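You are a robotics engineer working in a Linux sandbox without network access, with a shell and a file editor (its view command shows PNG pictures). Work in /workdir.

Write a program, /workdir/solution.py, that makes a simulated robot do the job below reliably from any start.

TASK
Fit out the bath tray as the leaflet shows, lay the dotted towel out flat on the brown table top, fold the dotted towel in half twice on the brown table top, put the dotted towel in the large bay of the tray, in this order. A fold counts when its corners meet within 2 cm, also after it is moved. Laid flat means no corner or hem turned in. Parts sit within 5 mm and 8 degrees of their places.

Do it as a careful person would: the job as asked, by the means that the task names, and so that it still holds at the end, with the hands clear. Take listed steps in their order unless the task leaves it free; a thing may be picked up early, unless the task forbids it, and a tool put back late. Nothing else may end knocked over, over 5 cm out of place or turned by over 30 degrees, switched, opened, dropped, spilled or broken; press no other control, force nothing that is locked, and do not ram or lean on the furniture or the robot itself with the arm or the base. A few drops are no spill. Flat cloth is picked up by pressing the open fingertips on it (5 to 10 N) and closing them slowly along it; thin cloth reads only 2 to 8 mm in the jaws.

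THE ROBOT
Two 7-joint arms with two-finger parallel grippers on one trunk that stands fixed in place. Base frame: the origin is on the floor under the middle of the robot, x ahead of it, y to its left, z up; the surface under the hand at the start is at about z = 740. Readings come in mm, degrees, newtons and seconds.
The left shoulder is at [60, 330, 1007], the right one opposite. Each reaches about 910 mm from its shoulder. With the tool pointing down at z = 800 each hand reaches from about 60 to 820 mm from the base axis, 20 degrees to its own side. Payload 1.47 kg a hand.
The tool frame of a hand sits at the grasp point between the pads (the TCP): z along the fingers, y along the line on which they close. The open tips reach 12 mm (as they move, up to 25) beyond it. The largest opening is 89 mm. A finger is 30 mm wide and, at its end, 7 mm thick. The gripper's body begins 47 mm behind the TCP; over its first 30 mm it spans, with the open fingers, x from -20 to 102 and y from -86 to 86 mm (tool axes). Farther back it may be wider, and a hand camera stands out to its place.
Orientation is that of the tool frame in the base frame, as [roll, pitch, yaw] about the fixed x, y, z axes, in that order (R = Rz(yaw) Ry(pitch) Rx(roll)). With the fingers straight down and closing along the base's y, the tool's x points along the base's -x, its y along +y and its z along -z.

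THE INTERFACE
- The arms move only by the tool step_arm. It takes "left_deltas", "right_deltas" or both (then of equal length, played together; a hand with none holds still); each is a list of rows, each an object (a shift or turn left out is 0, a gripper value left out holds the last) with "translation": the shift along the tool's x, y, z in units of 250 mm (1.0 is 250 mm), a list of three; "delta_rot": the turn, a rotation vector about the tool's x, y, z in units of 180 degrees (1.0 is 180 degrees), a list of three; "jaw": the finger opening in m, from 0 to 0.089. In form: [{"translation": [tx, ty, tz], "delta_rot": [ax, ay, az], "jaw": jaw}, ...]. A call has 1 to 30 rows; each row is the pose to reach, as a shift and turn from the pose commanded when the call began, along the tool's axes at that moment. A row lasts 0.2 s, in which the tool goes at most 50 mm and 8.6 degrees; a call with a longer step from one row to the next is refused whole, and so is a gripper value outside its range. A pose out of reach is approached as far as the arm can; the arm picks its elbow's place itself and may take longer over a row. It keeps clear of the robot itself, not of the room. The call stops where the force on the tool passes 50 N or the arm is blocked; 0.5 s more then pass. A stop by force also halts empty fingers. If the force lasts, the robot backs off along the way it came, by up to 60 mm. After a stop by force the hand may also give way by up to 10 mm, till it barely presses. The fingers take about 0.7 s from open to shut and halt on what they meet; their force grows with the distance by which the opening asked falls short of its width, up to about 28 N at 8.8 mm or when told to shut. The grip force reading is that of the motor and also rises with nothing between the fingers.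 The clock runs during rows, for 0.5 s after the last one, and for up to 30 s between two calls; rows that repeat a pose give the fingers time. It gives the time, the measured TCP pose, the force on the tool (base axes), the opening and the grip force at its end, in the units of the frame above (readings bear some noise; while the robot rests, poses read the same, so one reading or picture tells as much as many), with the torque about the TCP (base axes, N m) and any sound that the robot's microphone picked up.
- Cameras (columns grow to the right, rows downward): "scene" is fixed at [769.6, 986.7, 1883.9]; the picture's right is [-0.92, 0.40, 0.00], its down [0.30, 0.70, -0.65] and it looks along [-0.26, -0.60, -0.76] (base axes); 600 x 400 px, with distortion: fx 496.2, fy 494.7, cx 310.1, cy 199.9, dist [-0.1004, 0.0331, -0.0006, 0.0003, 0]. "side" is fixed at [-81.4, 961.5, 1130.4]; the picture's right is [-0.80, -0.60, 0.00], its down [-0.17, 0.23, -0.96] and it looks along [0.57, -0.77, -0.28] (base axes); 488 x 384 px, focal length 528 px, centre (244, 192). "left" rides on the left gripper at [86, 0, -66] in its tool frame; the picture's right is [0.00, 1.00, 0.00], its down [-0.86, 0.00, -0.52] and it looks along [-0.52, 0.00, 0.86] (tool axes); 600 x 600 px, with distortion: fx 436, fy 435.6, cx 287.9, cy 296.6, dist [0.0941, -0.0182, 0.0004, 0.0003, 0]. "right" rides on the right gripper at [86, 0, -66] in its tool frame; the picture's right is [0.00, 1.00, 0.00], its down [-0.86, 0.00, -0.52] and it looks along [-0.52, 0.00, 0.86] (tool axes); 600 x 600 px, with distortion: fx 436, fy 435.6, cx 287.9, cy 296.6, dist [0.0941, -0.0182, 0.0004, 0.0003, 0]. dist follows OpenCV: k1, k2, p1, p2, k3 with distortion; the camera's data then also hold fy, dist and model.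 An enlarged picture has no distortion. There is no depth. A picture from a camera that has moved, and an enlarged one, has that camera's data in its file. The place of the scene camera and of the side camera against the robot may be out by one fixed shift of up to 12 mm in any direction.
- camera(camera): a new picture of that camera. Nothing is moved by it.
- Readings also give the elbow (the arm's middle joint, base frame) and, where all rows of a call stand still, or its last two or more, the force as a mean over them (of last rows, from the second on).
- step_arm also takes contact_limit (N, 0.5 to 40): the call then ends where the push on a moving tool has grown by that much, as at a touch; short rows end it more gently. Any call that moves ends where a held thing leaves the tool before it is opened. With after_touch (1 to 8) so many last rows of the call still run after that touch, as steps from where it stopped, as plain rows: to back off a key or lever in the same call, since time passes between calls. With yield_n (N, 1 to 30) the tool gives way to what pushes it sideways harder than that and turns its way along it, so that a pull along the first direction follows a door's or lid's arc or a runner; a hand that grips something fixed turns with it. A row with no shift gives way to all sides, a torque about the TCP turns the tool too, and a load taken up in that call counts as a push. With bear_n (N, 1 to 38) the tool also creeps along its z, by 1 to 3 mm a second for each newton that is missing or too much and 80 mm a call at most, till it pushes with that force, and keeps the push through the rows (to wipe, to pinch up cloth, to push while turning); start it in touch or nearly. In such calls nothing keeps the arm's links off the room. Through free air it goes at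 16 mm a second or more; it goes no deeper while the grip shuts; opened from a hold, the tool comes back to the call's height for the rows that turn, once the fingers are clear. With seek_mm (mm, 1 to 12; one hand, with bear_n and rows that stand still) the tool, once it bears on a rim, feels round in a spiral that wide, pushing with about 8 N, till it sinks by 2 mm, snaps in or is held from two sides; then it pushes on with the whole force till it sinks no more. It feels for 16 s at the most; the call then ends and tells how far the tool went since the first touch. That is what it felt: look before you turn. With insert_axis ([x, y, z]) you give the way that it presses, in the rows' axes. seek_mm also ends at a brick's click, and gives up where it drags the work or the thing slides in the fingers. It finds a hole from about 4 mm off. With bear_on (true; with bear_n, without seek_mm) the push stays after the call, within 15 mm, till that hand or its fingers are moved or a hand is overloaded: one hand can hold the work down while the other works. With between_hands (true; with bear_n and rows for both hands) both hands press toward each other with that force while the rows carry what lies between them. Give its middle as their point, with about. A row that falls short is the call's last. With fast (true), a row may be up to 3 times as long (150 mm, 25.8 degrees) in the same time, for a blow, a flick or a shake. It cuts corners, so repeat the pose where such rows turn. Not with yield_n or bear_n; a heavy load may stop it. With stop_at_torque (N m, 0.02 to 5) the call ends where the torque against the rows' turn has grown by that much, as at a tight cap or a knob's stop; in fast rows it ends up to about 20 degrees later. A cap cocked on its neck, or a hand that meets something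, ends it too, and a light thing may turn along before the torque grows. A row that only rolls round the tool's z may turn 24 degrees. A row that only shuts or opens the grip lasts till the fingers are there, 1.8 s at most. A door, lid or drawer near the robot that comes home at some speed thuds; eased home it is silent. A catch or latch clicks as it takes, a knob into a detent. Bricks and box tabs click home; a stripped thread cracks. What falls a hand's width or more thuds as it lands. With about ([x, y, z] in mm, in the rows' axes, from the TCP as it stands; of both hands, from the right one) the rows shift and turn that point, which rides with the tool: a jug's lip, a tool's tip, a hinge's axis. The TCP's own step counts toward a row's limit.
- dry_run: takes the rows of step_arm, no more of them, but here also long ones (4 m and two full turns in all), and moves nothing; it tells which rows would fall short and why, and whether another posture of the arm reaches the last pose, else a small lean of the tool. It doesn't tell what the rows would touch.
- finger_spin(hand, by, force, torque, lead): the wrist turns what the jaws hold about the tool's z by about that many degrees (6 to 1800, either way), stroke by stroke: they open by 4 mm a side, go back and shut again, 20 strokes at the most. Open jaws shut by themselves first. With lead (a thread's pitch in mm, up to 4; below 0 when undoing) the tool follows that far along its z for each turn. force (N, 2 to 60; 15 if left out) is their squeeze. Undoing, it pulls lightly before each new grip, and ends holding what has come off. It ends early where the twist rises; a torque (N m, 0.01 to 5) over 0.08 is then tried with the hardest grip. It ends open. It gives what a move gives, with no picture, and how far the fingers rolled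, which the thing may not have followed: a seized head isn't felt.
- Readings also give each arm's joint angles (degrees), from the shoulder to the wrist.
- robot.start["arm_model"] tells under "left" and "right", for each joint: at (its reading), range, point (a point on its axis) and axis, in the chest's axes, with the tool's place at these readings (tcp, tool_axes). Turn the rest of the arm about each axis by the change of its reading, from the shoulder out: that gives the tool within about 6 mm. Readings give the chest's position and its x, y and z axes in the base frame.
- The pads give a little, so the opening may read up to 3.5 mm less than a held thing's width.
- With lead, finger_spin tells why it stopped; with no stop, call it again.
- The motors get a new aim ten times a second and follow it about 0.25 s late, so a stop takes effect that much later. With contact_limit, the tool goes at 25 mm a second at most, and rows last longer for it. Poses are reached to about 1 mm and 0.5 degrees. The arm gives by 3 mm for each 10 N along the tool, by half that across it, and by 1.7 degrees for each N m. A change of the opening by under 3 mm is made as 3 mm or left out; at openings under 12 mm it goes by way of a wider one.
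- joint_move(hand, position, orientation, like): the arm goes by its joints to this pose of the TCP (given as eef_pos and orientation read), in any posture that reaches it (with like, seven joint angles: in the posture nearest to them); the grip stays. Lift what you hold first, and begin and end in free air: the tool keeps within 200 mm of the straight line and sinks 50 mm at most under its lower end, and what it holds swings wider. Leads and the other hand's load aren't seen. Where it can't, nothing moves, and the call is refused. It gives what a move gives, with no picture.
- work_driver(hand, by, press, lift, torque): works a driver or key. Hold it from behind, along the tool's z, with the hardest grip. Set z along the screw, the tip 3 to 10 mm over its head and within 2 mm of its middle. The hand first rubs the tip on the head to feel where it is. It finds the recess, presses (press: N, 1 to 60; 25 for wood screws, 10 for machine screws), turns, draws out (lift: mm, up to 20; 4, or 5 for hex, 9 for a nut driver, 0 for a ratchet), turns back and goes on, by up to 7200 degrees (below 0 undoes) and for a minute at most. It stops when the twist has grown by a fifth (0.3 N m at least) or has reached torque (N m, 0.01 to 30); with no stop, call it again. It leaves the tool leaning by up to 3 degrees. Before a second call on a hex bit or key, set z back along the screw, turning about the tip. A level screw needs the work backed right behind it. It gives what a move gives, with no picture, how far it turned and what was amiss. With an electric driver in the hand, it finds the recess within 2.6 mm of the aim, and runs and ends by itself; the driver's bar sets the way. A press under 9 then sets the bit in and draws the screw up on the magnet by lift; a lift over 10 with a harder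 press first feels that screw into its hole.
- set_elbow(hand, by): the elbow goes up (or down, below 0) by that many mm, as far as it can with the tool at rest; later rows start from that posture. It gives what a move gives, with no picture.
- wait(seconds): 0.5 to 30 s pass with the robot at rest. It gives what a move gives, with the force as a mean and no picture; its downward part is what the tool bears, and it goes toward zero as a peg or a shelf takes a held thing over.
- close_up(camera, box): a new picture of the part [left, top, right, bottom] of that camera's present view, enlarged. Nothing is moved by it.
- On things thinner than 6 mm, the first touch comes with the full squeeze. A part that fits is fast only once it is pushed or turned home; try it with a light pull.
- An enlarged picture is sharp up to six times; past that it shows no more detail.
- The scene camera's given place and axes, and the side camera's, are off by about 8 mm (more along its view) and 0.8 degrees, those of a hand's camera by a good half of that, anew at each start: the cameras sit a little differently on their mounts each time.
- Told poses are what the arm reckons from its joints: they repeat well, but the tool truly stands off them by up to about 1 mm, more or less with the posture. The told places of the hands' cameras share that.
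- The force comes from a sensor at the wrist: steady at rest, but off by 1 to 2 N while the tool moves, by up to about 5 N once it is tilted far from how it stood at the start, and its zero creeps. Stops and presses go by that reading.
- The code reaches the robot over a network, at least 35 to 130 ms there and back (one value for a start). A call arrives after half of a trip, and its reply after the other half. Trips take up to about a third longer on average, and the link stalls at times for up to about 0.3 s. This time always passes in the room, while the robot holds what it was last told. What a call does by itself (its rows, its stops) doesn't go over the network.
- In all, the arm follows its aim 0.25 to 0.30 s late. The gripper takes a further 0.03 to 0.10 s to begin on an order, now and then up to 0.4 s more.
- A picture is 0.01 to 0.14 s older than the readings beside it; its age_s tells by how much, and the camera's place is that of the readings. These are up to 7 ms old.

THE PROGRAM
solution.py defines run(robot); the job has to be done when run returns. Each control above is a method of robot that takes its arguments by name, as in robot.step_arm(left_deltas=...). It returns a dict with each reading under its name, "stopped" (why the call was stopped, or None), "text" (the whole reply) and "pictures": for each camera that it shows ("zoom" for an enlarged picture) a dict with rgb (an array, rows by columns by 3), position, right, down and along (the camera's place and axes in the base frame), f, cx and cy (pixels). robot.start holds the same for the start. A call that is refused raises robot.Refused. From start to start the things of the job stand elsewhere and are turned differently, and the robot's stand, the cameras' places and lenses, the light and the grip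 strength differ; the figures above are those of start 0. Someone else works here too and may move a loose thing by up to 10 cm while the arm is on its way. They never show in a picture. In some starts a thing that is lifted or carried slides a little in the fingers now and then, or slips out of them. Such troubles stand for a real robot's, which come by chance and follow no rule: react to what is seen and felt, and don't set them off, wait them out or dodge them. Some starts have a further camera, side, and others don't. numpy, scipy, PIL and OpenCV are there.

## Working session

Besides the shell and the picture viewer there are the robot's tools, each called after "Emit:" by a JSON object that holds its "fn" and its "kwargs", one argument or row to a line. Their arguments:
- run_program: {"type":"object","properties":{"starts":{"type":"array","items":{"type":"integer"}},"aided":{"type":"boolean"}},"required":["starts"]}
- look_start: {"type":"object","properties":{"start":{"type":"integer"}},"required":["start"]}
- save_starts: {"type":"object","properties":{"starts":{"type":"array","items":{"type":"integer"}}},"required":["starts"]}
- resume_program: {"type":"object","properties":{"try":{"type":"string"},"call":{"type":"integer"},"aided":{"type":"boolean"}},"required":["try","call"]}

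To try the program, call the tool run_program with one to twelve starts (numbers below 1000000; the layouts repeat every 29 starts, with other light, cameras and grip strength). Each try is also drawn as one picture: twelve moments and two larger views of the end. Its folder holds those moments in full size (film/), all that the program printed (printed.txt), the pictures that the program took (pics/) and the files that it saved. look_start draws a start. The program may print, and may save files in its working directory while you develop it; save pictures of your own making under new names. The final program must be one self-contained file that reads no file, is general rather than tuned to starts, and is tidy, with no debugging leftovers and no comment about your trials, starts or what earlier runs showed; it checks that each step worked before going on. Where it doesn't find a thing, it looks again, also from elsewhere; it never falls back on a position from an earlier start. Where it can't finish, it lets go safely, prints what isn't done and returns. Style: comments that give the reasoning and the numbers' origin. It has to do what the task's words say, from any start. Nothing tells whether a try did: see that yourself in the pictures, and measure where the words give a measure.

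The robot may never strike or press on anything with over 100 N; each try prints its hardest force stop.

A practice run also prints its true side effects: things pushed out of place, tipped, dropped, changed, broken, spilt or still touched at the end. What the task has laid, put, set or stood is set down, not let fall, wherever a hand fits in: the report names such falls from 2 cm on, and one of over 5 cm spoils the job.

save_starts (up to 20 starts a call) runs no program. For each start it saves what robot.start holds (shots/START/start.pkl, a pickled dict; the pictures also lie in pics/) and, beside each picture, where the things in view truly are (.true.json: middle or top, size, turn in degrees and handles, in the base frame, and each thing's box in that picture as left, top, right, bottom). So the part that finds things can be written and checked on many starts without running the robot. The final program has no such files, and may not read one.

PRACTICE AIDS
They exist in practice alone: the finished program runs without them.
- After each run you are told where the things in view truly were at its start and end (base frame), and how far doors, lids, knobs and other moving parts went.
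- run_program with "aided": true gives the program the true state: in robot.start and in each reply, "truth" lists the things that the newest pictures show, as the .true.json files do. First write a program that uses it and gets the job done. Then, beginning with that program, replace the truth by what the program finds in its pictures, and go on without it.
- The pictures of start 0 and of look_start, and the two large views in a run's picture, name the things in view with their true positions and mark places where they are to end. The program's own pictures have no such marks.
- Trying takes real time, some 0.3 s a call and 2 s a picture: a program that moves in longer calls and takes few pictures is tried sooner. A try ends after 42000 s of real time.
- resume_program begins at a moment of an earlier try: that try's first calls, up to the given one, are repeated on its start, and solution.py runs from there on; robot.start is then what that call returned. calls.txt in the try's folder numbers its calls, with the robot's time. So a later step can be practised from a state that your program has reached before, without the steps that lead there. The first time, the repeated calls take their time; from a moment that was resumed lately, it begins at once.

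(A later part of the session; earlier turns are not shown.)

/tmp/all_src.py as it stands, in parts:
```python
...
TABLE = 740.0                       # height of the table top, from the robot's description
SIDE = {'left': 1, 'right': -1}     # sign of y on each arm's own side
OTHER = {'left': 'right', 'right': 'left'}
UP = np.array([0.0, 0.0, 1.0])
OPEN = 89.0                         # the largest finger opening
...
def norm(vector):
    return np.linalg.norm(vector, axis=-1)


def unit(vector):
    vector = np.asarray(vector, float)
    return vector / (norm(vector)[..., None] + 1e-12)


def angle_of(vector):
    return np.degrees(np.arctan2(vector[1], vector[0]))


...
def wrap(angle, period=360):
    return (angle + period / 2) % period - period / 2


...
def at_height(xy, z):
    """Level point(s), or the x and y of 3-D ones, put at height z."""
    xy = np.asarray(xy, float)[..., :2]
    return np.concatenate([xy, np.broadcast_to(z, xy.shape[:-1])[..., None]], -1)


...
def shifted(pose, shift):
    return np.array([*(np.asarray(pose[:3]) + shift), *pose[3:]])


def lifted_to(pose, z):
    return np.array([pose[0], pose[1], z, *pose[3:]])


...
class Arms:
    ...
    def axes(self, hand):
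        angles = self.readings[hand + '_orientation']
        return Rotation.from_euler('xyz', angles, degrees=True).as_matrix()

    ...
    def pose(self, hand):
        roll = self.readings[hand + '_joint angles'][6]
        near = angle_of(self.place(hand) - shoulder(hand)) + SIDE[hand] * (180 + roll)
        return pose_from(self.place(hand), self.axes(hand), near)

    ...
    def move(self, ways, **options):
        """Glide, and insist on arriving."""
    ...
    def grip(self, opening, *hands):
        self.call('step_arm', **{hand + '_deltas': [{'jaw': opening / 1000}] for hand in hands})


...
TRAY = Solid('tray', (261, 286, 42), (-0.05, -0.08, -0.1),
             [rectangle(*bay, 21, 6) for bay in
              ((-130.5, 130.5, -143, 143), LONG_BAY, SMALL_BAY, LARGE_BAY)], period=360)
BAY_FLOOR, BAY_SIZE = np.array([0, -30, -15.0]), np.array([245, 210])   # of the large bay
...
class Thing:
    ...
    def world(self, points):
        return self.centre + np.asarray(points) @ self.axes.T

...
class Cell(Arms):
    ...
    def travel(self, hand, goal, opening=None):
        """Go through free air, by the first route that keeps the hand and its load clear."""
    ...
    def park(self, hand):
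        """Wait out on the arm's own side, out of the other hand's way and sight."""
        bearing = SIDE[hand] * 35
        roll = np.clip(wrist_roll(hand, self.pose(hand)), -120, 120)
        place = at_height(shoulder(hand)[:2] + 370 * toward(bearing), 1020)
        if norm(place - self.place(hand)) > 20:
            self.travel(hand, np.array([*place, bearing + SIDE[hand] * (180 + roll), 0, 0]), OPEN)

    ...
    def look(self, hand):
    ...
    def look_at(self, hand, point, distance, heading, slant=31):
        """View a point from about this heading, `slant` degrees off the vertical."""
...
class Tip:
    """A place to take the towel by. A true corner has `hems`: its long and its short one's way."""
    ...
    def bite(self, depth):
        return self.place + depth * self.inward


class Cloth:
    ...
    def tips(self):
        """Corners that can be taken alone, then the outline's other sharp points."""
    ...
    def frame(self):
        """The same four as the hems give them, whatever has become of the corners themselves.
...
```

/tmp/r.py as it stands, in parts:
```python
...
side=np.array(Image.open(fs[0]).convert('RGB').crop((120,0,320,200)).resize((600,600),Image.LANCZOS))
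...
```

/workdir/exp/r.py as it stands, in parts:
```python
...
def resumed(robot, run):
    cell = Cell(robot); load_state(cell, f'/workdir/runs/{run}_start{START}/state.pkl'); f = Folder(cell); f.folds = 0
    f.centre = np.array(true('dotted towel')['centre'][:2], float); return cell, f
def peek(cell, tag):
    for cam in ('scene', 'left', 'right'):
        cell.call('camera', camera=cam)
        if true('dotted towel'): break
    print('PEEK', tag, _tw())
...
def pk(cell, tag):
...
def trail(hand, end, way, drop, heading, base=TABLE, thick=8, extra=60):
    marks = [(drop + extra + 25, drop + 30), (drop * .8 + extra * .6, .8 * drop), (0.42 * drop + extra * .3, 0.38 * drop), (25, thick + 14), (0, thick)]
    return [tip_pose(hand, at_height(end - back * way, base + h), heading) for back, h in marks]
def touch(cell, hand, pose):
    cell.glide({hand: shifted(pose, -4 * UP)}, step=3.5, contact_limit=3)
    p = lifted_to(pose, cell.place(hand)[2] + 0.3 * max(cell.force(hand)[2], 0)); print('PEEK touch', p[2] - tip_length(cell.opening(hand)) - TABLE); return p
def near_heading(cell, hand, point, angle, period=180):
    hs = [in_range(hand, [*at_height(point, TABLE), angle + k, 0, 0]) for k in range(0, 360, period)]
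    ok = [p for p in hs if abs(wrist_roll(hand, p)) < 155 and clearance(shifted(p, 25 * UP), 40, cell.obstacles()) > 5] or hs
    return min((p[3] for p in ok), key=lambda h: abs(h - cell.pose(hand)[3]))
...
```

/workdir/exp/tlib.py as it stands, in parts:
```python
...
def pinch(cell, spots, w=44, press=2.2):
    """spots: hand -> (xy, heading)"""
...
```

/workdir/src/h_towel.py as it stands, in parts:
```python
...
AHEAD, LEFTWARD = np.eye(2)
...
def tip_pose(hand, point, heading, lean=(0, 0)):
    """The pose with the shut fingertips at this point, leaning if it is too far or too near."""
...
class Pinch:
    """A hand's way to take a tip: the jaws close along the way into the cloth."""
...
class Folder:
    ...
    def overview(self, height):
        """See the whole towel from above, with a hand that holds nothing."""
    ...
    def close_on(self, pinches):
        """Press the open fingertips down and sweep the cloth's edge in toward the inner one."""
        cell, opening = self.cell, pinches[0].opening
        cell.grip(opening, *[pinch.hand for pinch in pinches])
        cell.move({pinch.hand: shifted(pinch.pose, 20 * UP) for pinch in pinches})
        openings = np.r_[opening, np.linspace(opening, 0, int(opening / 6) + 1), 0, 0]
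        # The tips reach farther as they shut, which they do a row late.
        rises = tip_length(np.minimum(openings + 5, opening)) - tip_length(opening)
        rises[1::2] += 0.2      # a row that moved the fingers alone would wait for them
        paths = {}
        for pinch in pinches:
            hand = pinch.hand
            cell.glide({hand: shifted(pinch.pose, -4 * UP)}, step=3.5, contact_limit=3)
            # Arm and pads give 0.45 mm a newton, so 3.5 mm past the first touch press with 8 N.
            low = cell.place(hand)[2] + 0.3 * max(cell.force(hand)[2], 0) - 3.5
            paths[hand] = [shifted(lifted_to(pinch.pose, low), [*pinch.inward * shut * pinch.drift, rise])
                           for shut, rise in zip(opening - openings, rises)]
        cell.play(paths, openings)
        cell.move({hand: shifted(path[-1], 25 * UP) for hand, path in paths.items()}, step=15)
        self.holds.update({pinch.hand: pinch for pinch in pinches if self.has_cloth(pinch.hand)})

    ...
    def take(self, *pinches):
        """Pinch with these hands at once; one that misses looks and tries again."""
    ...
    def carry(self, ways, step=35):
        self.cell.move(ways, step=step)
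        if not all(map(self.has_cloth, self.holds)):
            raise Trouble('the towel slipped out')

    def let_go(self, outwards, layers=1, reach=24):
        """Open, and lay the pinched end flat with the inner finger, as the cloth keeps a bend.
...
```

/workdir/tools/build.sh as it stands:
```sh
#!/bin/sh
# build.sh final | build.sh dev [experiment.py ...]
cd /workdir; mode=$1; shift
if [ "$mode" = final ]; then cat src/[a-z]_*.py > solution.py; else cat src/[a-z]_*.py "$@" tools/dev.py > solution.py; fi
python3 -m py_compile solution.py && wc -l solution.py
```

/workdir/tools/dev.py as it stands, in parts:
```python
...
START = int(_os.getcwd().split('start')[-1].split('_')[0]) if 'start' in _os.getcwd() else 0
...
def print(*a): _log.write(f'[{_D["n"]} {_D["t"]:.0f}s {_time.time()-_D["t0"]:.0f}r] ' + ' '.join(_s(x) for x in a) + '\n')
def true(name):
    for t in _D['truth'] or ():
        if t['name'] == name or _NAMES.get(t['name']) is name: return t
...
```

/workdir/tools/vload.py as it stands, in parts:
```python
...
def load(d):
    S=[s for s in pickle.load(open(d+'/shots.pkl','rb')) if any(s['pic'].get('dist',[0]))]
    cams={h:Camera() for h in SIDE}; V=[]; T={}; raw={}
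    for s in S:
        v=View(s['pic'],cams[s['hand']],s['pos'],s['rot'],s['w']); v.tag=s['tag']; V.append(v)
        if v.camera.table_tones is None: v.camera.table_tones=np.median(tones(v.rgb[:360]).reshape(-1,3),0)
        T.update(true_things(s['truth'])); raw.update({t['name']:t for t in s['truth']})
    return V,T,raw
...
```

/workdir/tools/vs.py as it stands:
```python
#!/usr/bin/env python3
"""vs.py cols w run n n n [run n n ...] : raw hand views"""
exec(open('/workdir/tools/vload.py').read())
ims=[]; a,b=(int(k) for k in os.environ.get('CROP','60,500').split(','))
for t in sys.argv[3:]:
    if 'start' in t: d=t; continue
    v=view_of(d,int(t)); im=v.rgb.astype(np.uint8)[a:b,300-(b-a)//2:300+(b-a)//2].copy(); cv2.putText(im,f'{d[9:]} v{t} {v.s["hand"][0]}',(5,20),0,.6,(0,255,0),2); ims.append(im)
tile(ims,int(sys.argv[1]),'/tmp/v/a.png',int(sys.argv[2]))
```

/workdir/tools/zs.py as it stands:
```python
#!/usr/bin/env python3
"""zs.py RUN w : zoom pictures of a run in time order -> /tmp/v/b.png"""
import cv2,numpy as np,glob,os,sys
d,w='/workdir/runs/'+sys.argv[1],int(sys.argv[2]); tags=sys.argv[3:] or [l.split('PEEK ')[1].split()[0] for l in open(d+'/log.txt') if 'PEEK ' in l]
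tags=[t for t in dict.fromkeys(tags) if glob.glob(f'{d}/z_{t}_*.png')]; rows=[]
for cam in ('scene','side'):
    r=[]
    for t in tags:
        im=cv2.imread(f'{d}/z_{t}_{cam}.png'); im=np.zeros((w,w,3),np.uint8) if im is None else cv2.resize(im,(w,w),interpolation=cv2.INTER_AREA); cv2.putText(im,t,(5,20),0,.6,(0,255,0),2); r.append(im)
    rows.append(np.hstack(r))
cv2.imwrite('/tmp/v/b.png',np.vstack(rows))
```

View /tmp/v/a.png

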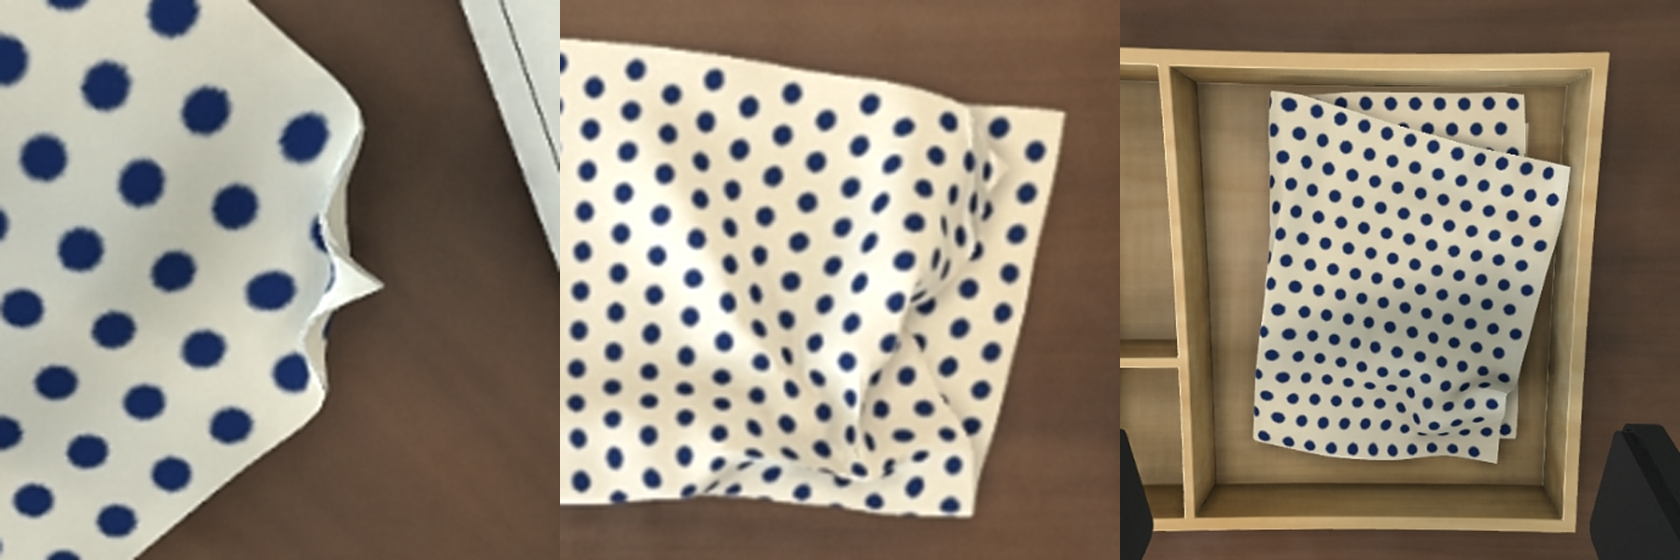

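```bash
cd /workdir
python3 - <<'E'
import re
p='/workdir/src/h_towel.py'; s=open(p).read()
s=s.replace("np.arange(opening, 0, -6), 0, 0, 0]","np.linspace(opening, 0, int(opening / 6) + 1), 0, 0]"); open(p,'w').write(s)
E
cat >> exp/r.py <<'E'
def pin_stroke(cell, hand, tip, pin, press=0.4):
    o = OTHER[hand]; P = {}
    for h, pt in ((o, pin), (hand, tip.bite(55))):
        P[h] = tip_pose(h, at_height(pt, TABLE), near_heading(cell, h, pt, angle_of(tip.inward) + 90)); cell.travel(h, shifted(P[h], 60 * UP), 0)
    cell.move({h: shifted(P[h], 12 * UP) for h in SIDE})
    P = {h: touch(cell, h, P[h]) for h in SIDE}; cell.look(hand)
    for out in (25, 40, 70):
        cell.move({o: [shifted(P[o], -3.5 * UP)], hand: [shifted(P[hand], [*-tip.inward * out, -press])]}, step=7); cell.look(hand)
    cell.move({h: shifted(cell.pose(h), 70 * UP) for h in SIDE}); cell.look(hand); peek(cell, 'stroked')
E
cat > exp/r6.py <<'E'
def run(robot):
    global ZOOM
    cell, f = resumed(robot, '016' if START == 18 else '012')
    f.aim = lambda pinch, leeway: (cell.travel(pinch.hand, pinch.hover, OPEN), pinch)[1]
    F = f.overview(520).frame(); print('PEEK frame', F)
    pin_stroke(cell, 'right', F[2], F[1].bite(90))
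    F = f.overview(520).frame(); print('PEEK frame', F); P = np.array([t.place for t in F])
    R, L = P[0::2].mean(0), P[1::2].mean(0)
    ly = unit(L - R); ax = ly[::-1] * [1, -1]; span = norm(L - R) - 20
    f.take(Pinch('right', Tip(R + 10 * ly, ax), -1, 31, ridge=True), Pinch('left', Tip(L - 10 * ly, ax), 1, 31, ridge=True)); cell.look('right')
    yc = max(0, cell.things[TRAY].centre[1] + 143 + 260); ways = {}
    for h in SIDE:
        ways[h] = [lifted_to(cell.pose(h), TABLE + 200)] + trail(h, np.array([cell.table_edge + 70, yc + SIDE[h] * (span + 5) / 2]), -AHEAD, 130, 90 * SIDE[h])
    f.carry({h: w[:2] for h, w in ways.items()}, 25); pk(cell, 'hung1'); cell.look('right'); f.carry({h: w[2:4] for h, w in ways.items()}, 30); cell.look('right');  f.carry({h: w[4:] for h, w in ways.items()}, 30); cell.look('right'); cell.look('left'); peek(cell, 'laid1')
    f.let_go({h: -AHEAD for h in SIDE}, 3); f.centre = np.array([cell.table_edge + 120, yc]); f.folds = 1
    P = np.array([t.place for t in f.overview(480).frame()]); print('PEEK frame', P); cell.park('left'); pk(cell, 'half')
    ZOOM = 150
    ly = unit(P[1::2].mean(0) - P.mean(0)); ax = ly[::-1] * [1, -1]; Z = P[:2].mean(0)
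    f.take(Pinch('right', Tip(Z + 14 * ax, ly), 1, 33, ridge=True)); cell.look('right'); pk(cell, 'ridge')
    p = cell.pose('right'); cell.grip(30, 'right'); p = shifted(p, [*ax * 66, 0]); cell.move({'right': [p, lifted_to(p, TABLE + 25 + 9)]}, step=15); cell.look('right'); cell.grip(0, 'right'); cell.look('right'); pk(cell, 'clamp')
    w = [lifted_to(cell.pose('right'), TABLE + 220)] + trail('right', P.mean(0) + [0, -100], -LEFTWARD, 160, -180, thick=12)
    f.carry({'right': w[:2]}, 25); pk(cell, 'hung2'); f.carry({'right': w[2:]}, 30); peek(cell, 'laid2')
    f.let_go({'right': -LEFTWARD}, 5, 30); f.centre = P.mean(0) + [0, -40]; f.folds = 2
    P = np.array([t.place for t in f.overview(340).frame()]); print('PEEK frame', P); cell.park('left'); pk(cell, 'quarter')
    N, Fa = P[:2].mean(0), P[2:].mean(0)
    f.take(Pinch('right', Tip(N, Fa - N), -1, 56, 4)); cell.look('right')
    tray = cell.things[TRAY]; floor = tray.world(BAY_FLOOR); h = cell.pose('right')[3]
    way = [tip_pose('right', at_height(N + [d, 0], TABLE + z), h) for d, z in ((80, 70), (120, 140), (120, 260))]
    way += [tip_pose('right', floor + tray.axes @ [0, y, z], wrap(tray.yaw) - 180) for y, z in ((-130, 250), (-135, 130), (-80, 110), (-20, 55), (10, 28), (28, 14))]
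    f.carry({'right': way[:4]}, 30); pk(cell, 'hung3'); f.carry({'right': way[4:]}, 25); peek(cell, 'laid3'); cell.look('right')
    f.let_go({'right': tray.axes[:2, 1]}, 8)
    cell.look_at('right', floor, 330, 180, 10); pk(cell, 'stowed')
E
tools/build.sh dev exp/r.py exp/r6.py
```

```text
2049 solution.py
```

Emit:
{"fn": "resume_program", "kwargs": {
  "try": "012_start25",
  "call": 116,
  "aided": true
}}

```text
start 25: the program ran to its end; ended at 365 s after 108 calls; force stops 0; side effects: none; picture: runs/020_start25/film.png
truly, at the start (base frame, mm): bottle stand middle [565.0, 186.0, 765.0], turned -165.0 degrees; small shampoo bottle middle [419.0, 207.0, 785.0], turned -142.0 degrees; small conditioner bottle middle [685.0, 293.0, 785.0], turned -62.0 degrees; small body wash bottle middle [632.0, 432.0, 785.0], turned -107.0 degrees; blue soap dish middle [506.0, 409.0, 765.0], turned 161.0 degrees; yuzu soap middle [414.0, 436.0, 753.0], turned 176.0 degrees; dotted towel middle [595.0, 8.0, 761.0], its own corners [[604.0, 8.0, 741.0], [708.0, -49.0, 759.0], [502.0, -15.0, 742.0], [432.0, 18.0, 741.0]], 23% lying open; brown table top top [690.0, -50.0, 740.0], turned -90.0 degrees; large bay of the tray top [525.0, -380.0, 746.0], turned -90.0 degrees; cypress bath tray middle [525.0, -350.0, 761.0], turned -90.0 degrees
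truly, at the end (base frame, mm): bottle stand middle [718.0, 548.0, 765.0], turned -131.0 degrees; small shampoo bottle middle [405.0, 542.0, 785.0], turned -92.0 degrees; small conditioner bottle middle [485.0, 543.0, 785.0], turned -32.0 degrees; small body wash bottle middle [632.0, 432.0, 785.0], turned -107.0 degrees; blue soap dish middle [536.0, 453.0, 765.0], turned 165.0 degrees; yuzu soap middle [414.0, 436.0, 753.0], turned 176.0 degrees; dotted towel middle [514.0, -434.0, 767.0], its own corners [[606.0, -477.0, 761.0], [615.0, -459.0, 747.0], [538.0, -416.0, 747.0], [570.0, -438.0, 748.0]], 25% lying open; brown table top top [690.0, -50.0, 740.0], turned -90.0 degrees; large bay of the tray top [525.0, -380.0, 746.0], turned -90.0 degrees; cypress bath tray middle [525.0, -350.0, 761.0], turned -90.0 degrees
  return _methods._mean(a, axis=axis, dtype=dtype,
  ret = um.true_divide(
```

```bash
cd /workdir; grep -E 'PEEK|TOP|PINCHED|Trace|Error|Trouble' runs/020_start25/log.txt | sed 's/tips.*//' | cut -c1-170; grep -E 'step_' runs/020_start25/log.txt | sed 's/ q\[[^]]*\]//g' | sed -n '7,9p' | cut -c1-200; grep -B4 'PEEK clamp' runs/020_start25/log.txt | head -1 | cut -c1-150; python3 tools/zs.py 020_start25 275 hung1 ridge clamp hung2 quarter hung3 stowed; ls runs/020_start25/views | wc -l; CROP=0,600 python3 tools/vs.py 6 320 020_start25 $(seq 1 20)
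```

```text
[2 218s 5r] TOP spread view0 area 0.999 [[660,392,750],[346,393,741],[346,-20,741],[655,10,754]] open 0.96 top 758.0  
[2 218s 5r] PEEK frame [<C- 346,-16 a45 s1.00 f1.0>,<C+ 345,397 a-45 s1.00 f1.0>,<C+ 664,-2 a135 s1.00 f1.0>,<C- 668,392 a-135 s1.00 f1.0>]
[6 231s 46r] PEEK touch 1.7
[7 233s 60r] PEEK touch 2.4
[17 239s 122r] PEEK stroked [[664,377,748],[345,388,741],[375,-17,741],[684,-9,749]] open 0.92 top 760.0 
[20 246s 138r] TOP spread view6 area 0.951 [[664,377,748],[345,388,741],[375,-17,741],[684,-9,749]] open 0.92 top 760.0  
[20 246s 138r] PEEK frame [<C- 375,-13 a46 s1.00 f1.0>,<C+ 343,392 a-44 s1.00 f1.0>,<C+ 666,-12 a136 s1.00 f1.0>,<C- 666,378 a-134 s1.00 f1.0>]
[28 267s 236r] PINCHED {right:2.5,left:2.5}
[34 271s 268r] PEEK hung1 [[678,264,769],[635,268,772],[626,-141,769],[631,-127,741]] open 0.15 top 916.0 
[41 275s 299r] PEEK laid1 [[556,273,747],[538,270,741],[539,-143,741],[575,-137,751]] open 0.52 top 765.0 
[45 284s 327r] TOP fold1 view12 area 0.538 [[553,275,747],[540,270,741],[540,-143,741],[577,-135,751]] open 0.52 top 758.0  
[45 284s 327r] PEEK frame [[400.8,-133.9],[393.3,266.4],[577.1,-139.8],[555.2,277.5]]
[50 288s 337r] PEEK half [[553,275,747],[540,270,741],[540,-143,741],[577,-135,751]] open 0.52 top 758.0 
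[56 308s 448r] PINCHED {right:3.7}
[61 308s 457r] PEEK ridge [[533,264,747],[520,258,741],[516,-124,741],[554,-120,751]] open 0.48 top 790.0 
[70 313s 500r] PEEK clamp [[535,258,746],[522,252,741],[522,-112,741],[557,-110,751]] open 0.46 top 781.0 
[75 317s 547r] PEEK hung2 [[558,243,744],[535,203,741],[526,191,741],[557,176,745]] open 0.07 top 958.0 
[77 320s 582r] PEEK laid2 [[568,152,743],[540,150,741],[529,146,741],[543,104,741]] open 0.26 top 785.0 
[81 330s 617r] TOP fold2 view16 area 0.295 [[568,150,743],[540,149,741],[530,145,741],[543,103,741]] open 0.28 top 761.0  
[81 330s 617r] PEEK frame [[410.3,-68.1],[384.8,144.6],[582.1,-57.1],[567.8,152.4]]
[86 334s 628r] PEEK quarter [[568,150,743],[540,149,741],[530,145,741],[543,103,741]] open 0.28 top 761.0 
[92 350s 710r] PINCHED {right:13.3}
[98 356s 766r] PEEK hung3 [[571,-527,849],[575,-513,866],[537,-412,751],[565,-431,751]] open 0.14 top 1020.0 
[100 360s 800r] PEEK laid3 [[605,-478,761],[615,-460,747],[538,-416,747],[569,-438,747]] open 0.23 top 803.0 
[108 365s 829r] PEEK stowed [[606,-477,761],[615,-459,747],[538,-416,747],[570,-438,748]] open 0.25 top 803.0 
[9 234s 74r]   . step_ l4 [409.4,333.2,765.5,225.1,0.1,0.1] F[0.2,0.1,6.3] w0.0 g18 r4 [641.8,20.3,766.4,-134.6,-0.3,-0.0] F[-0.2,0.1,1.2] w0.0 g18
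[11 236s 93r]   . step_ l3 [409.7,333.5,765.4,225.2,0.0,-0.3] F[1.3,0.5,10.6] w0.0 g18 r3 [654.6,8.9,766.3,-135.2,0.3,-0.0] F[-0.9,0.0,1.8] w0.0 g18
[13 238s 109r]   . step_ l5 [409.8,333.4,765.4,225.3,0.1,0.0] F[-8.1,-3.0,39.4] w0.0 g18 r5 [674.1,-12.4,766.5,-134.8,-0.1,0.2] F[-1.3,2.0,2.6] w0.0 g18
[65 313s 490r]   . step_ r1 [475.5,68.2,774.4,-177.8,-0.5,-0.1] F[0.0,-0.3,0.2] w3.7 g22 q[42,35,2,102,-2,44,42]
20Traceback (most recent call last):
  File "/workdir/tools/vs.py", line 7, in <module>
    v=view_of(d,int(t)); im=v.rgb.astype(np.uint8)[a:b,300-(b-a)//2:300+(b-a)//2].copy(); cv2.putText(im,f'{d[9:]} v{t} {v.s["hand"][0]}',(5,20),0,.6,(0,255,0),2); ims.append(im)
  File "<string>", line 33, in view_of
FileNotFoundError: [Errno 2] No such file or directory: '/workdir/runs/020_start25/views/20.pkl'
```

View /tmp/v/a.png

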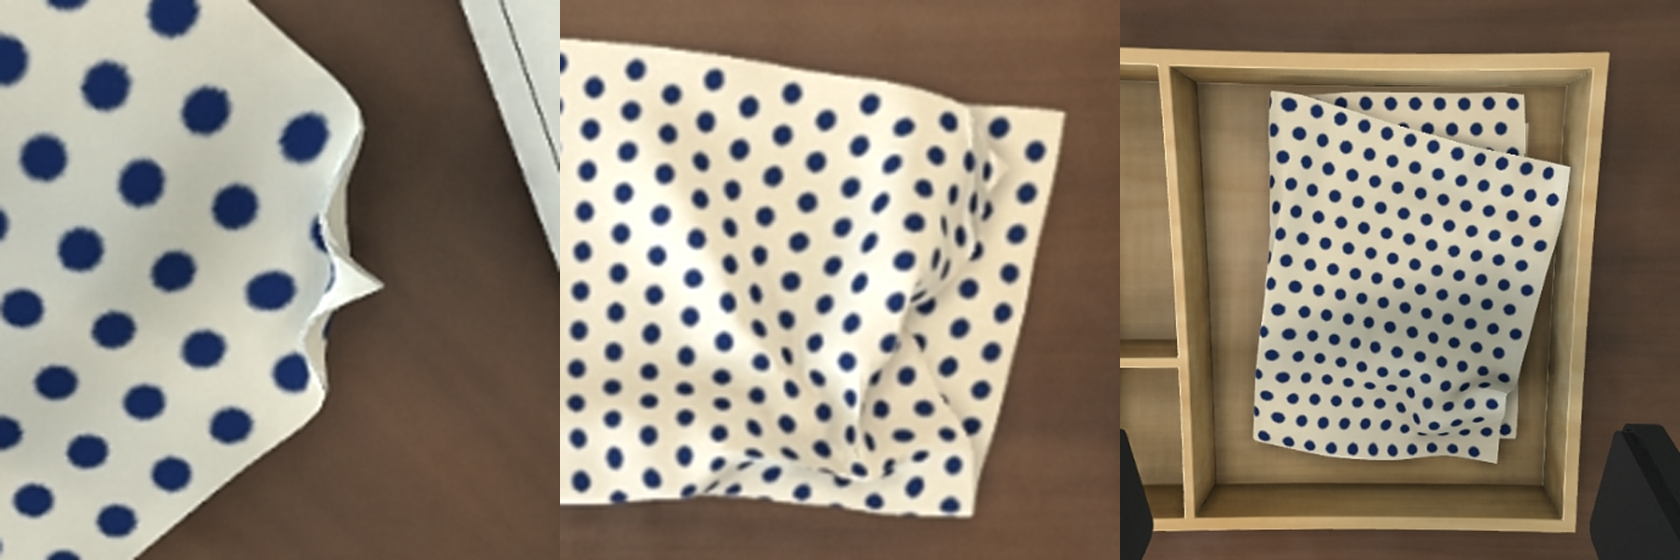

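View /tmp/v/b.png

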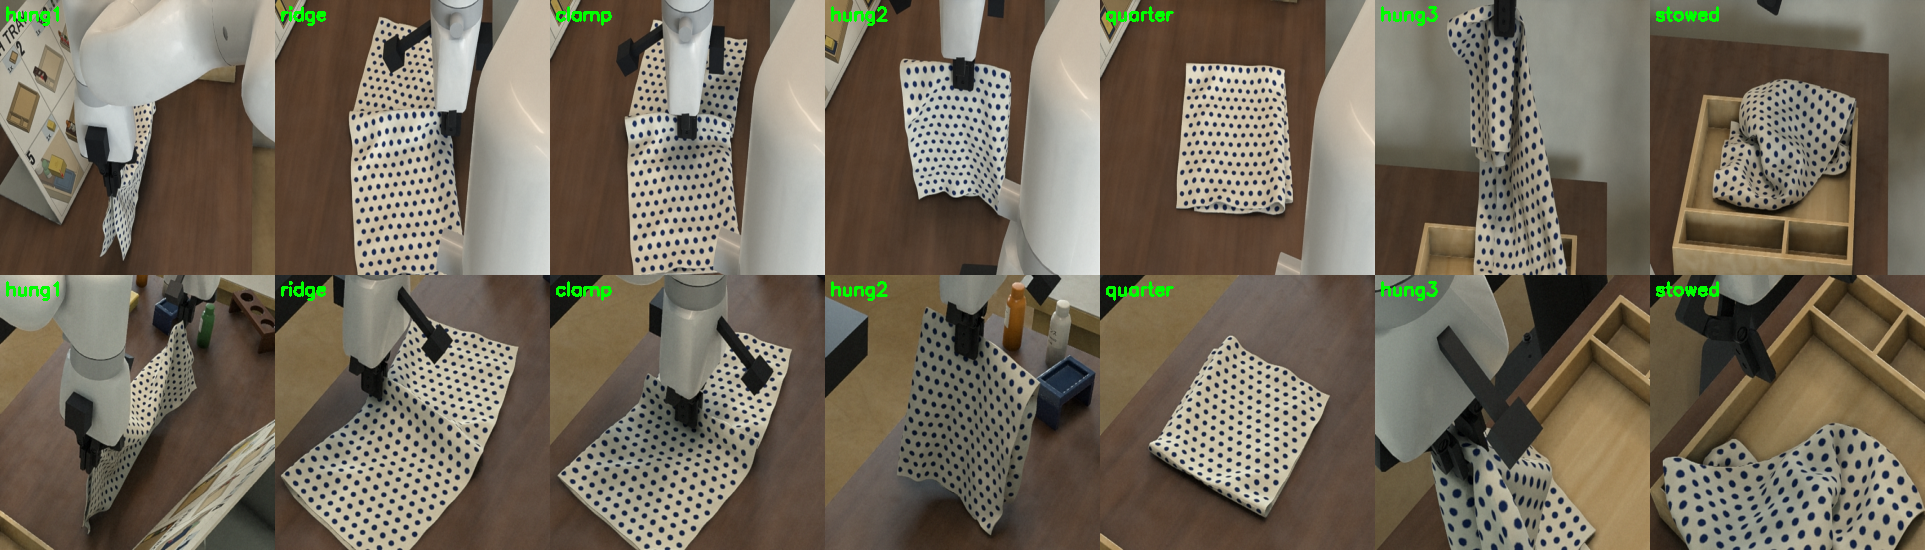

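```bash
cd /workdir && sed -i 's/^ims=\[\]/os.system("rm -f \/tmp\/v\/a.png"); ims=[]/' tools/vs.py && CROP=0,600 python3 tools/vs.py 6 320 020_start25 $(seq 1 18)
```

```text
(no output)
```

View /tmp/v/a.png

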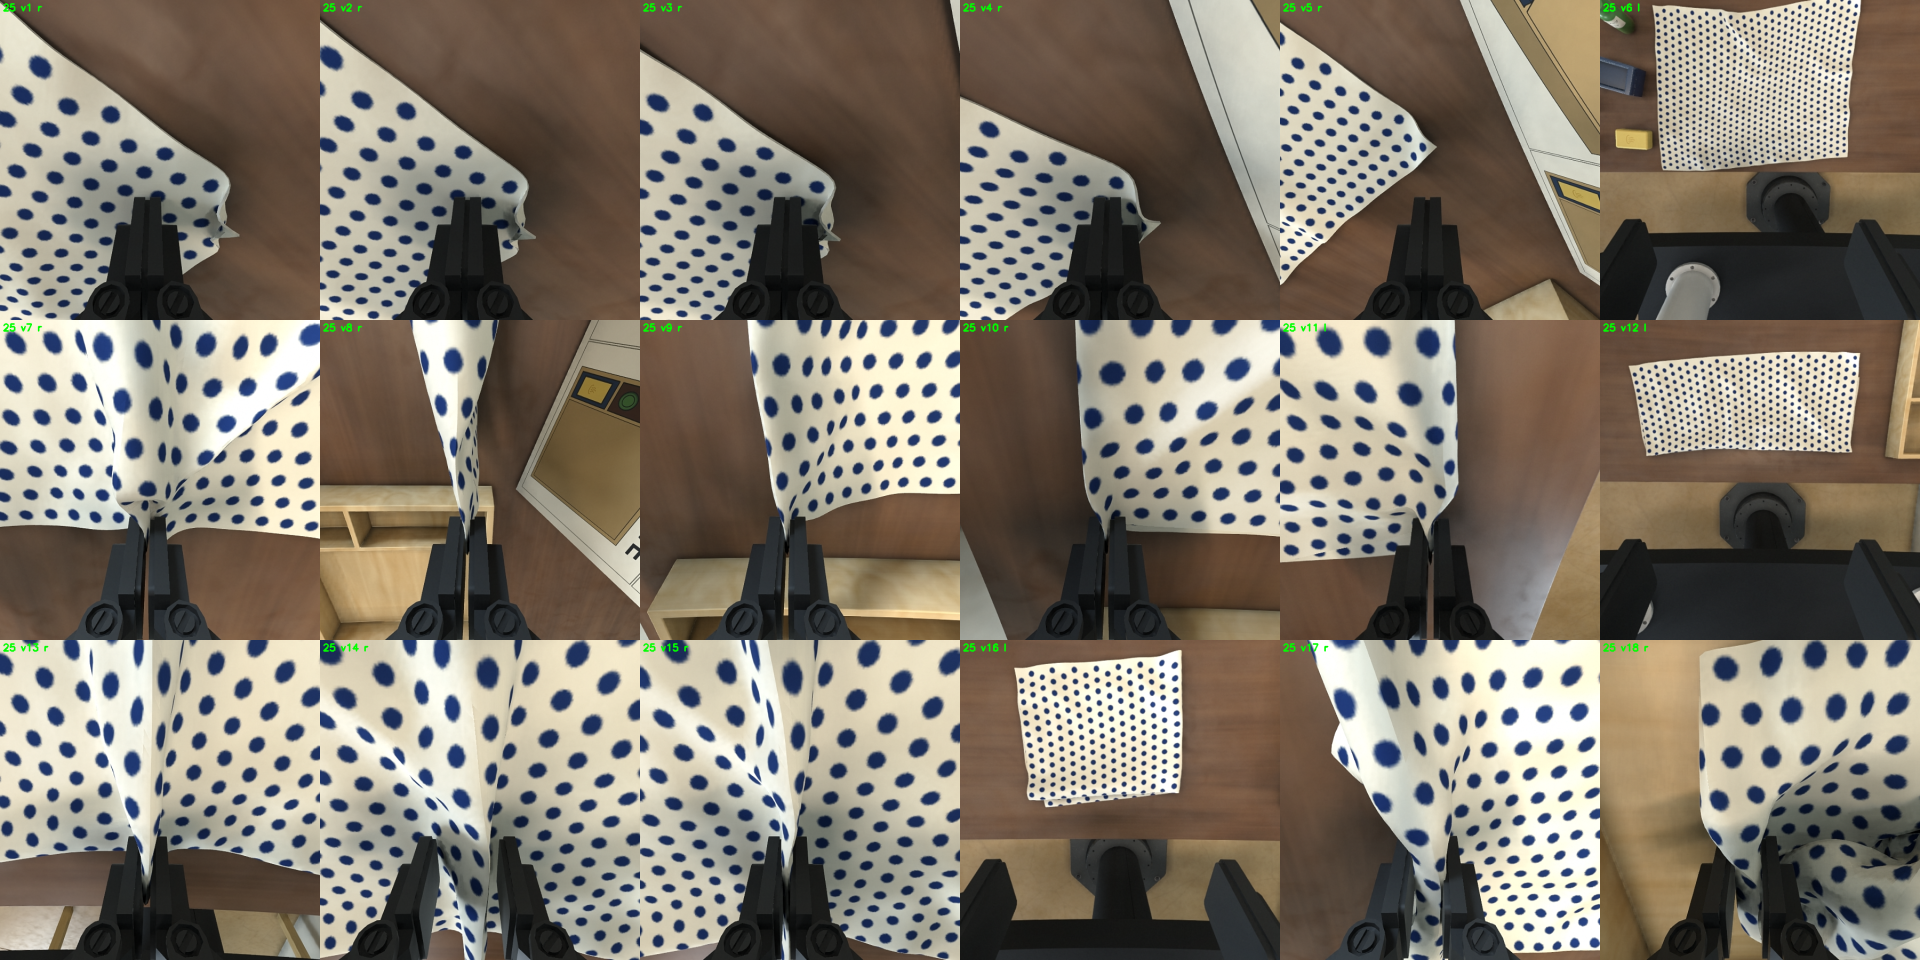

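```bash
cd /workdir
grep step_ runs/020_start25/log.txt | grep -E ' [lr]1[2-6] .*w[0-9]\.' | cut -c1-40; grep -E '^\[(26|54|90) ' runs/020_start25/log.txt | grep step_ | cut -c1-30; python3 - <<'E'
import json,glob,collections
c=collections.Counter()
for s in range(29):
    for f in glob.glob(f'/workdir/shots/{s}/pics/*.true.json'):
        t=json.load(open(f)); t=t['things'] if isinstance(t,dict) else t
        tr=[x for x in t if x['name']=='cypress bath tray']
        if tr: c[(round(tr[0]['centre'][0]-180),round(tr[0]['centre'][1]+143))]+=1; print(s,(round(tr[0]['centre'][0]-180),round(tr[0]['centre'][1]+143)),end='; '); break
E
cat tools/mocktest.py; sed -n 1,60p tools/mock.py
```

```text
[27 266s 228r]   . step_ l14 [505.3,375.
[30 271s 263r]   . step_ l15 [631.1,244.
[55 307s 434r]   . step_ r15 [412.2,67.6
[71 317s 540r]   . step_ r14 [481.7,211.
[76 320s 581r]   . step_ r12 [483.1,-31.
[26 261s 190r]   . step_ l7 [5
[54 297s 358r]   . step_ r7 [4
[90 344s 653r]   . step_ r7 [4
0 (295, -107); 1 (345, -157); 2 (195, -107); 3 (345, -207); 4 (395, -257); 5 (345, -257); 6 (345, -307); 7 (395, -257); 8 (395, -157); 9 (395, -157); 10 (245, -257); 11 (395, -207); 12 (395, -157); 13 (395, -307); 14 (295, -207); 15 (345, -157); 16 (245, -157); 17 (395, -207); 18 (345, -157); 19 (395, -257); 20 (345, -207); 21 (395, -307); 22 (395, -307); 23 (395, -257); 24 (395, -157); 25 (345, -207); 26 (295, -207); 27 (295, -307); 28 (395, -157); exec(open('/workdir/tools/mock.py').read())
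import traceback
for k,case in CASES.items():
    if len(sys.argv)>1 and str(k) not in sys.argv[1:]: continue
    r,c=mock_cell(*case); f=Folder(c); t0=time.time(); f.corner=f.find_room(); print('##',k,case[:2],f.corner,f.corner-case[:2]-[320,0],'cpu %.1f'%(time.time()-t0),end=' ')
    r.towel=(f.corner+[-160,205],0.5,r.towel[2]); f.centre=r.towel[0]
    try:
        r.spans=[500,370,370]
        for k in range(3):
            f.holds={}; f.shunned=[]
            f.take(*f.choose(f.overview(500))); sp=f.stretch(); r.spans=[370]; f.lay(260 if k==1 else sp)
            for h in list(f.holds): f.overview(500); f.let_go({h:AHEAD})
        for fl,fr in ((1,-1),(-1,1)):
            for sp,dr in ((360,275),(250,385)): f.plan_lay(sp,dr,{'left':fl,'right':fr})
        f.fold_first(f.flat_corners(f.overview(500))); print('fold to',(f.centre-r.towel[0])[0].round(),end=' '); r.towel=(f.centre,0.5,(160,410))
        f.fold_second(f.overview(440)); r.towel=(f.centre,0.5,(160,205))
        f.stow(f.overview(340))
    except Exception: print(" | ".join(l.strip()[-70:] for l in traceback.format_exc().splitlines() if l.strip().startswith("File") or not l.startswith(" "))[-260:])
    seen={}; [seen.setdefault(l.split()[1],l) for l in r.log if not('gap' in l and ' -90.' in l)]; print(' sim',round(r.t),'cpu',round(time.time()-t0)); [print('   ',l) for l in list(seen.values())[:4]]
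"""kinematic stand-in for the robot: catches coding errors and infeasible plans before a long run"""
exec(open('/workdir/tools/vload.py').read())
class Mock:
    class Refused(Exception): pass
    def __init__(s, edge, ty):
        s.p={'left':np.array([460,270,1031,180,0,0.]),'right':np.array([460,-270,1031,-180,0,0.])}; s.w={h:88.7 for h in SIDE}; s.t=0; s.n=0
        s.towel=(np.array([edge+175,ty+260]),3,(320,410)); s.spans=[]; s.log=[]
        s.start=s.reply(); s.start['pictures']={}
    def reply(s,stopped=None):
        r={'stopped':stopped,'time_s':s.t,'text':''}
        for h,p in s.p.items():
            r.update({h+'_eef_pos':p[:3].tolist(),h+'_orientation':Rotation.from_matrix(tool_axes(p)).as_euler('xyz',degrees=True).tolist(),h+'_gripper_width':s.w[h],h+'_contact_force':[0,0,3],h+'_finger_force':0,h+'_joint angles':[0]*6+[wrist_roll(h,p)]})
        return r
    def step_arm(s,contact_limit=None,**k):
        base={h:s.p[h].copy() for h in SIDE if h+'_deltas' in k}; s.t+=.6; s.n+=1
        for i in range(len(k[next(iter(base))+'_deltas'])):
            s.t+=.2
            for h,b in base.items():
                row=k[h+'_deltas'][i]; A=tool_axes(b)
                q=pose_from(b[:3]+A@np.array(row.get('translation',[0,0,0]))*250,A@turn(np.array(row.get('delta_rot',[0,0,0]))*180),s.p[h][3])
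                ang=np.degrees(Rotation.from_matrix(tool_axes(q)@tool_axes(s.p[h]).T).magnitude())
                if norm((q-s.p[h])[:3])>50*(1+2*k.get('fast',0)) or ang>8.6*(1+2*k.get('fast',0)): raise s.Refused(f'row {i} too long')
                if not 0<spare_reach(h,q)<520 or abs(wrist_roll(h,q))>172: s.log.append(f'call {s.n} {h} {q.round()} spare {spare_reach(h,q):.0f} roll {wrist_roll(h,q):.0f}')
                s.p[h]=q
                if 'jaw' in row: s.w[h]=max(row['jaw']*1000,2.5)
            g=clearance(s.p['left'],s.w['left'],np.vstack(hand_parts(s.p['right'],s.w['right'])))
            if g<8: s.log.append(f'call {s.n} hands {g:.0f}')
            for h in base:
                g=clearance(s.p[h],s.w[h],s.cell.obstacles())
                if g<2: s.log.append(f'call {s.n} {h} {s.p[h].round()} gap {g:.0f}')
            if contact_limit and len(base)==2 and s.spans and norm((s.p['left']-s.p['right'])[:3])>s.spans[0]: s.spans.pop(0); return s.reply('touch')
            if contact_limit and any(s.p[h][2]-tip_length(s.w[h])<TABLE+2 for h in base): return s.reply('touch')
        return s.reply()
    def wait(s,seconds): return s.reply()
    def camera(s,camera):
        p=s.p[camera]; A=tool_axes(p); pic=dict(position=p[:3]+A@LENS,right=A@[0,1,0],down=A@[-.857,0,-.515],along=A@[-.515,0,.857],f=436,cx=300,cy=300)
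        x,y=np.meshgrid(*[(np.arange(1200)+.5-600)/872]*2); d=x[...,None]*pic['right']+y[...,None]*pic['down']+pic['along']
        P=(pic['position']+d*((743-pic['position'][2])/np.minimum(d[...,2:],-.01)))[...,:2]-s.towel[0]
        v=P@toward(s.towel[1])+s.towel[2][0]/2; u=P@toward(s.towel[1]+90)+s.towel[2][1]/2
        inside=(u>0)&(v>0)&(v<s.towel[2][0])&(u<s.towel[2][1]); odd=u//13.666%2
        dot=(np.hypot(u%13.666-6.83,(v+6.83*odd)%13.666-6.83)<3.3)&(v>3.5)&(v<s.towel[2][0]-3.5)
        im=np.where(inside[...,None],np.where(dot[...,None],[30,45,95],[235,230,215]),[130,92,70]).astype(np.uint8)
        pic['rgb']=cv2.GaussianBlur(cv2.resize(im,(600,600),interpolation=cv2.INTER_AREA),(0,0),.6)
        r=s.reply(); r['pictures']={camera:pic}; return r
def mock_cell(edge,ty,footR,footL):
    r=Mock(edge,ty); c=r.cell=Cell(r); c.table_edge=edge; c.things[TRAY]=Thing(TRAY,[edge+180,ty-143,761],np.eye(3))
    for st in LEAFLET_STEPS: c.things[st[0]]=Fitter(c).seat(*st)
    a,b=np.add(footR,[edge,ty]),np.add(footL,[edge,ty]); sh,ac=grid(np.linspace(0,1,22),np.linspace(-212,212,30)).T
    c.leaflet=np.vstack([np.stack([sh*155,ac,sh*265],1),np.stack([sh*193,ac,0*sh],1)])@turn(UP*(angle_of(b-a)-90)).T+at_height((a+b)/2,TABLE)
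    c.heap=at_height([r.towel[0]],760)
    for cam in c.cameras.values(): cam.table_tones=tones(np.array([130,92,70.]))
    return r,c
CASES=pickle.load(open('/workdir/tools/rooms.pkl','rb'))
```

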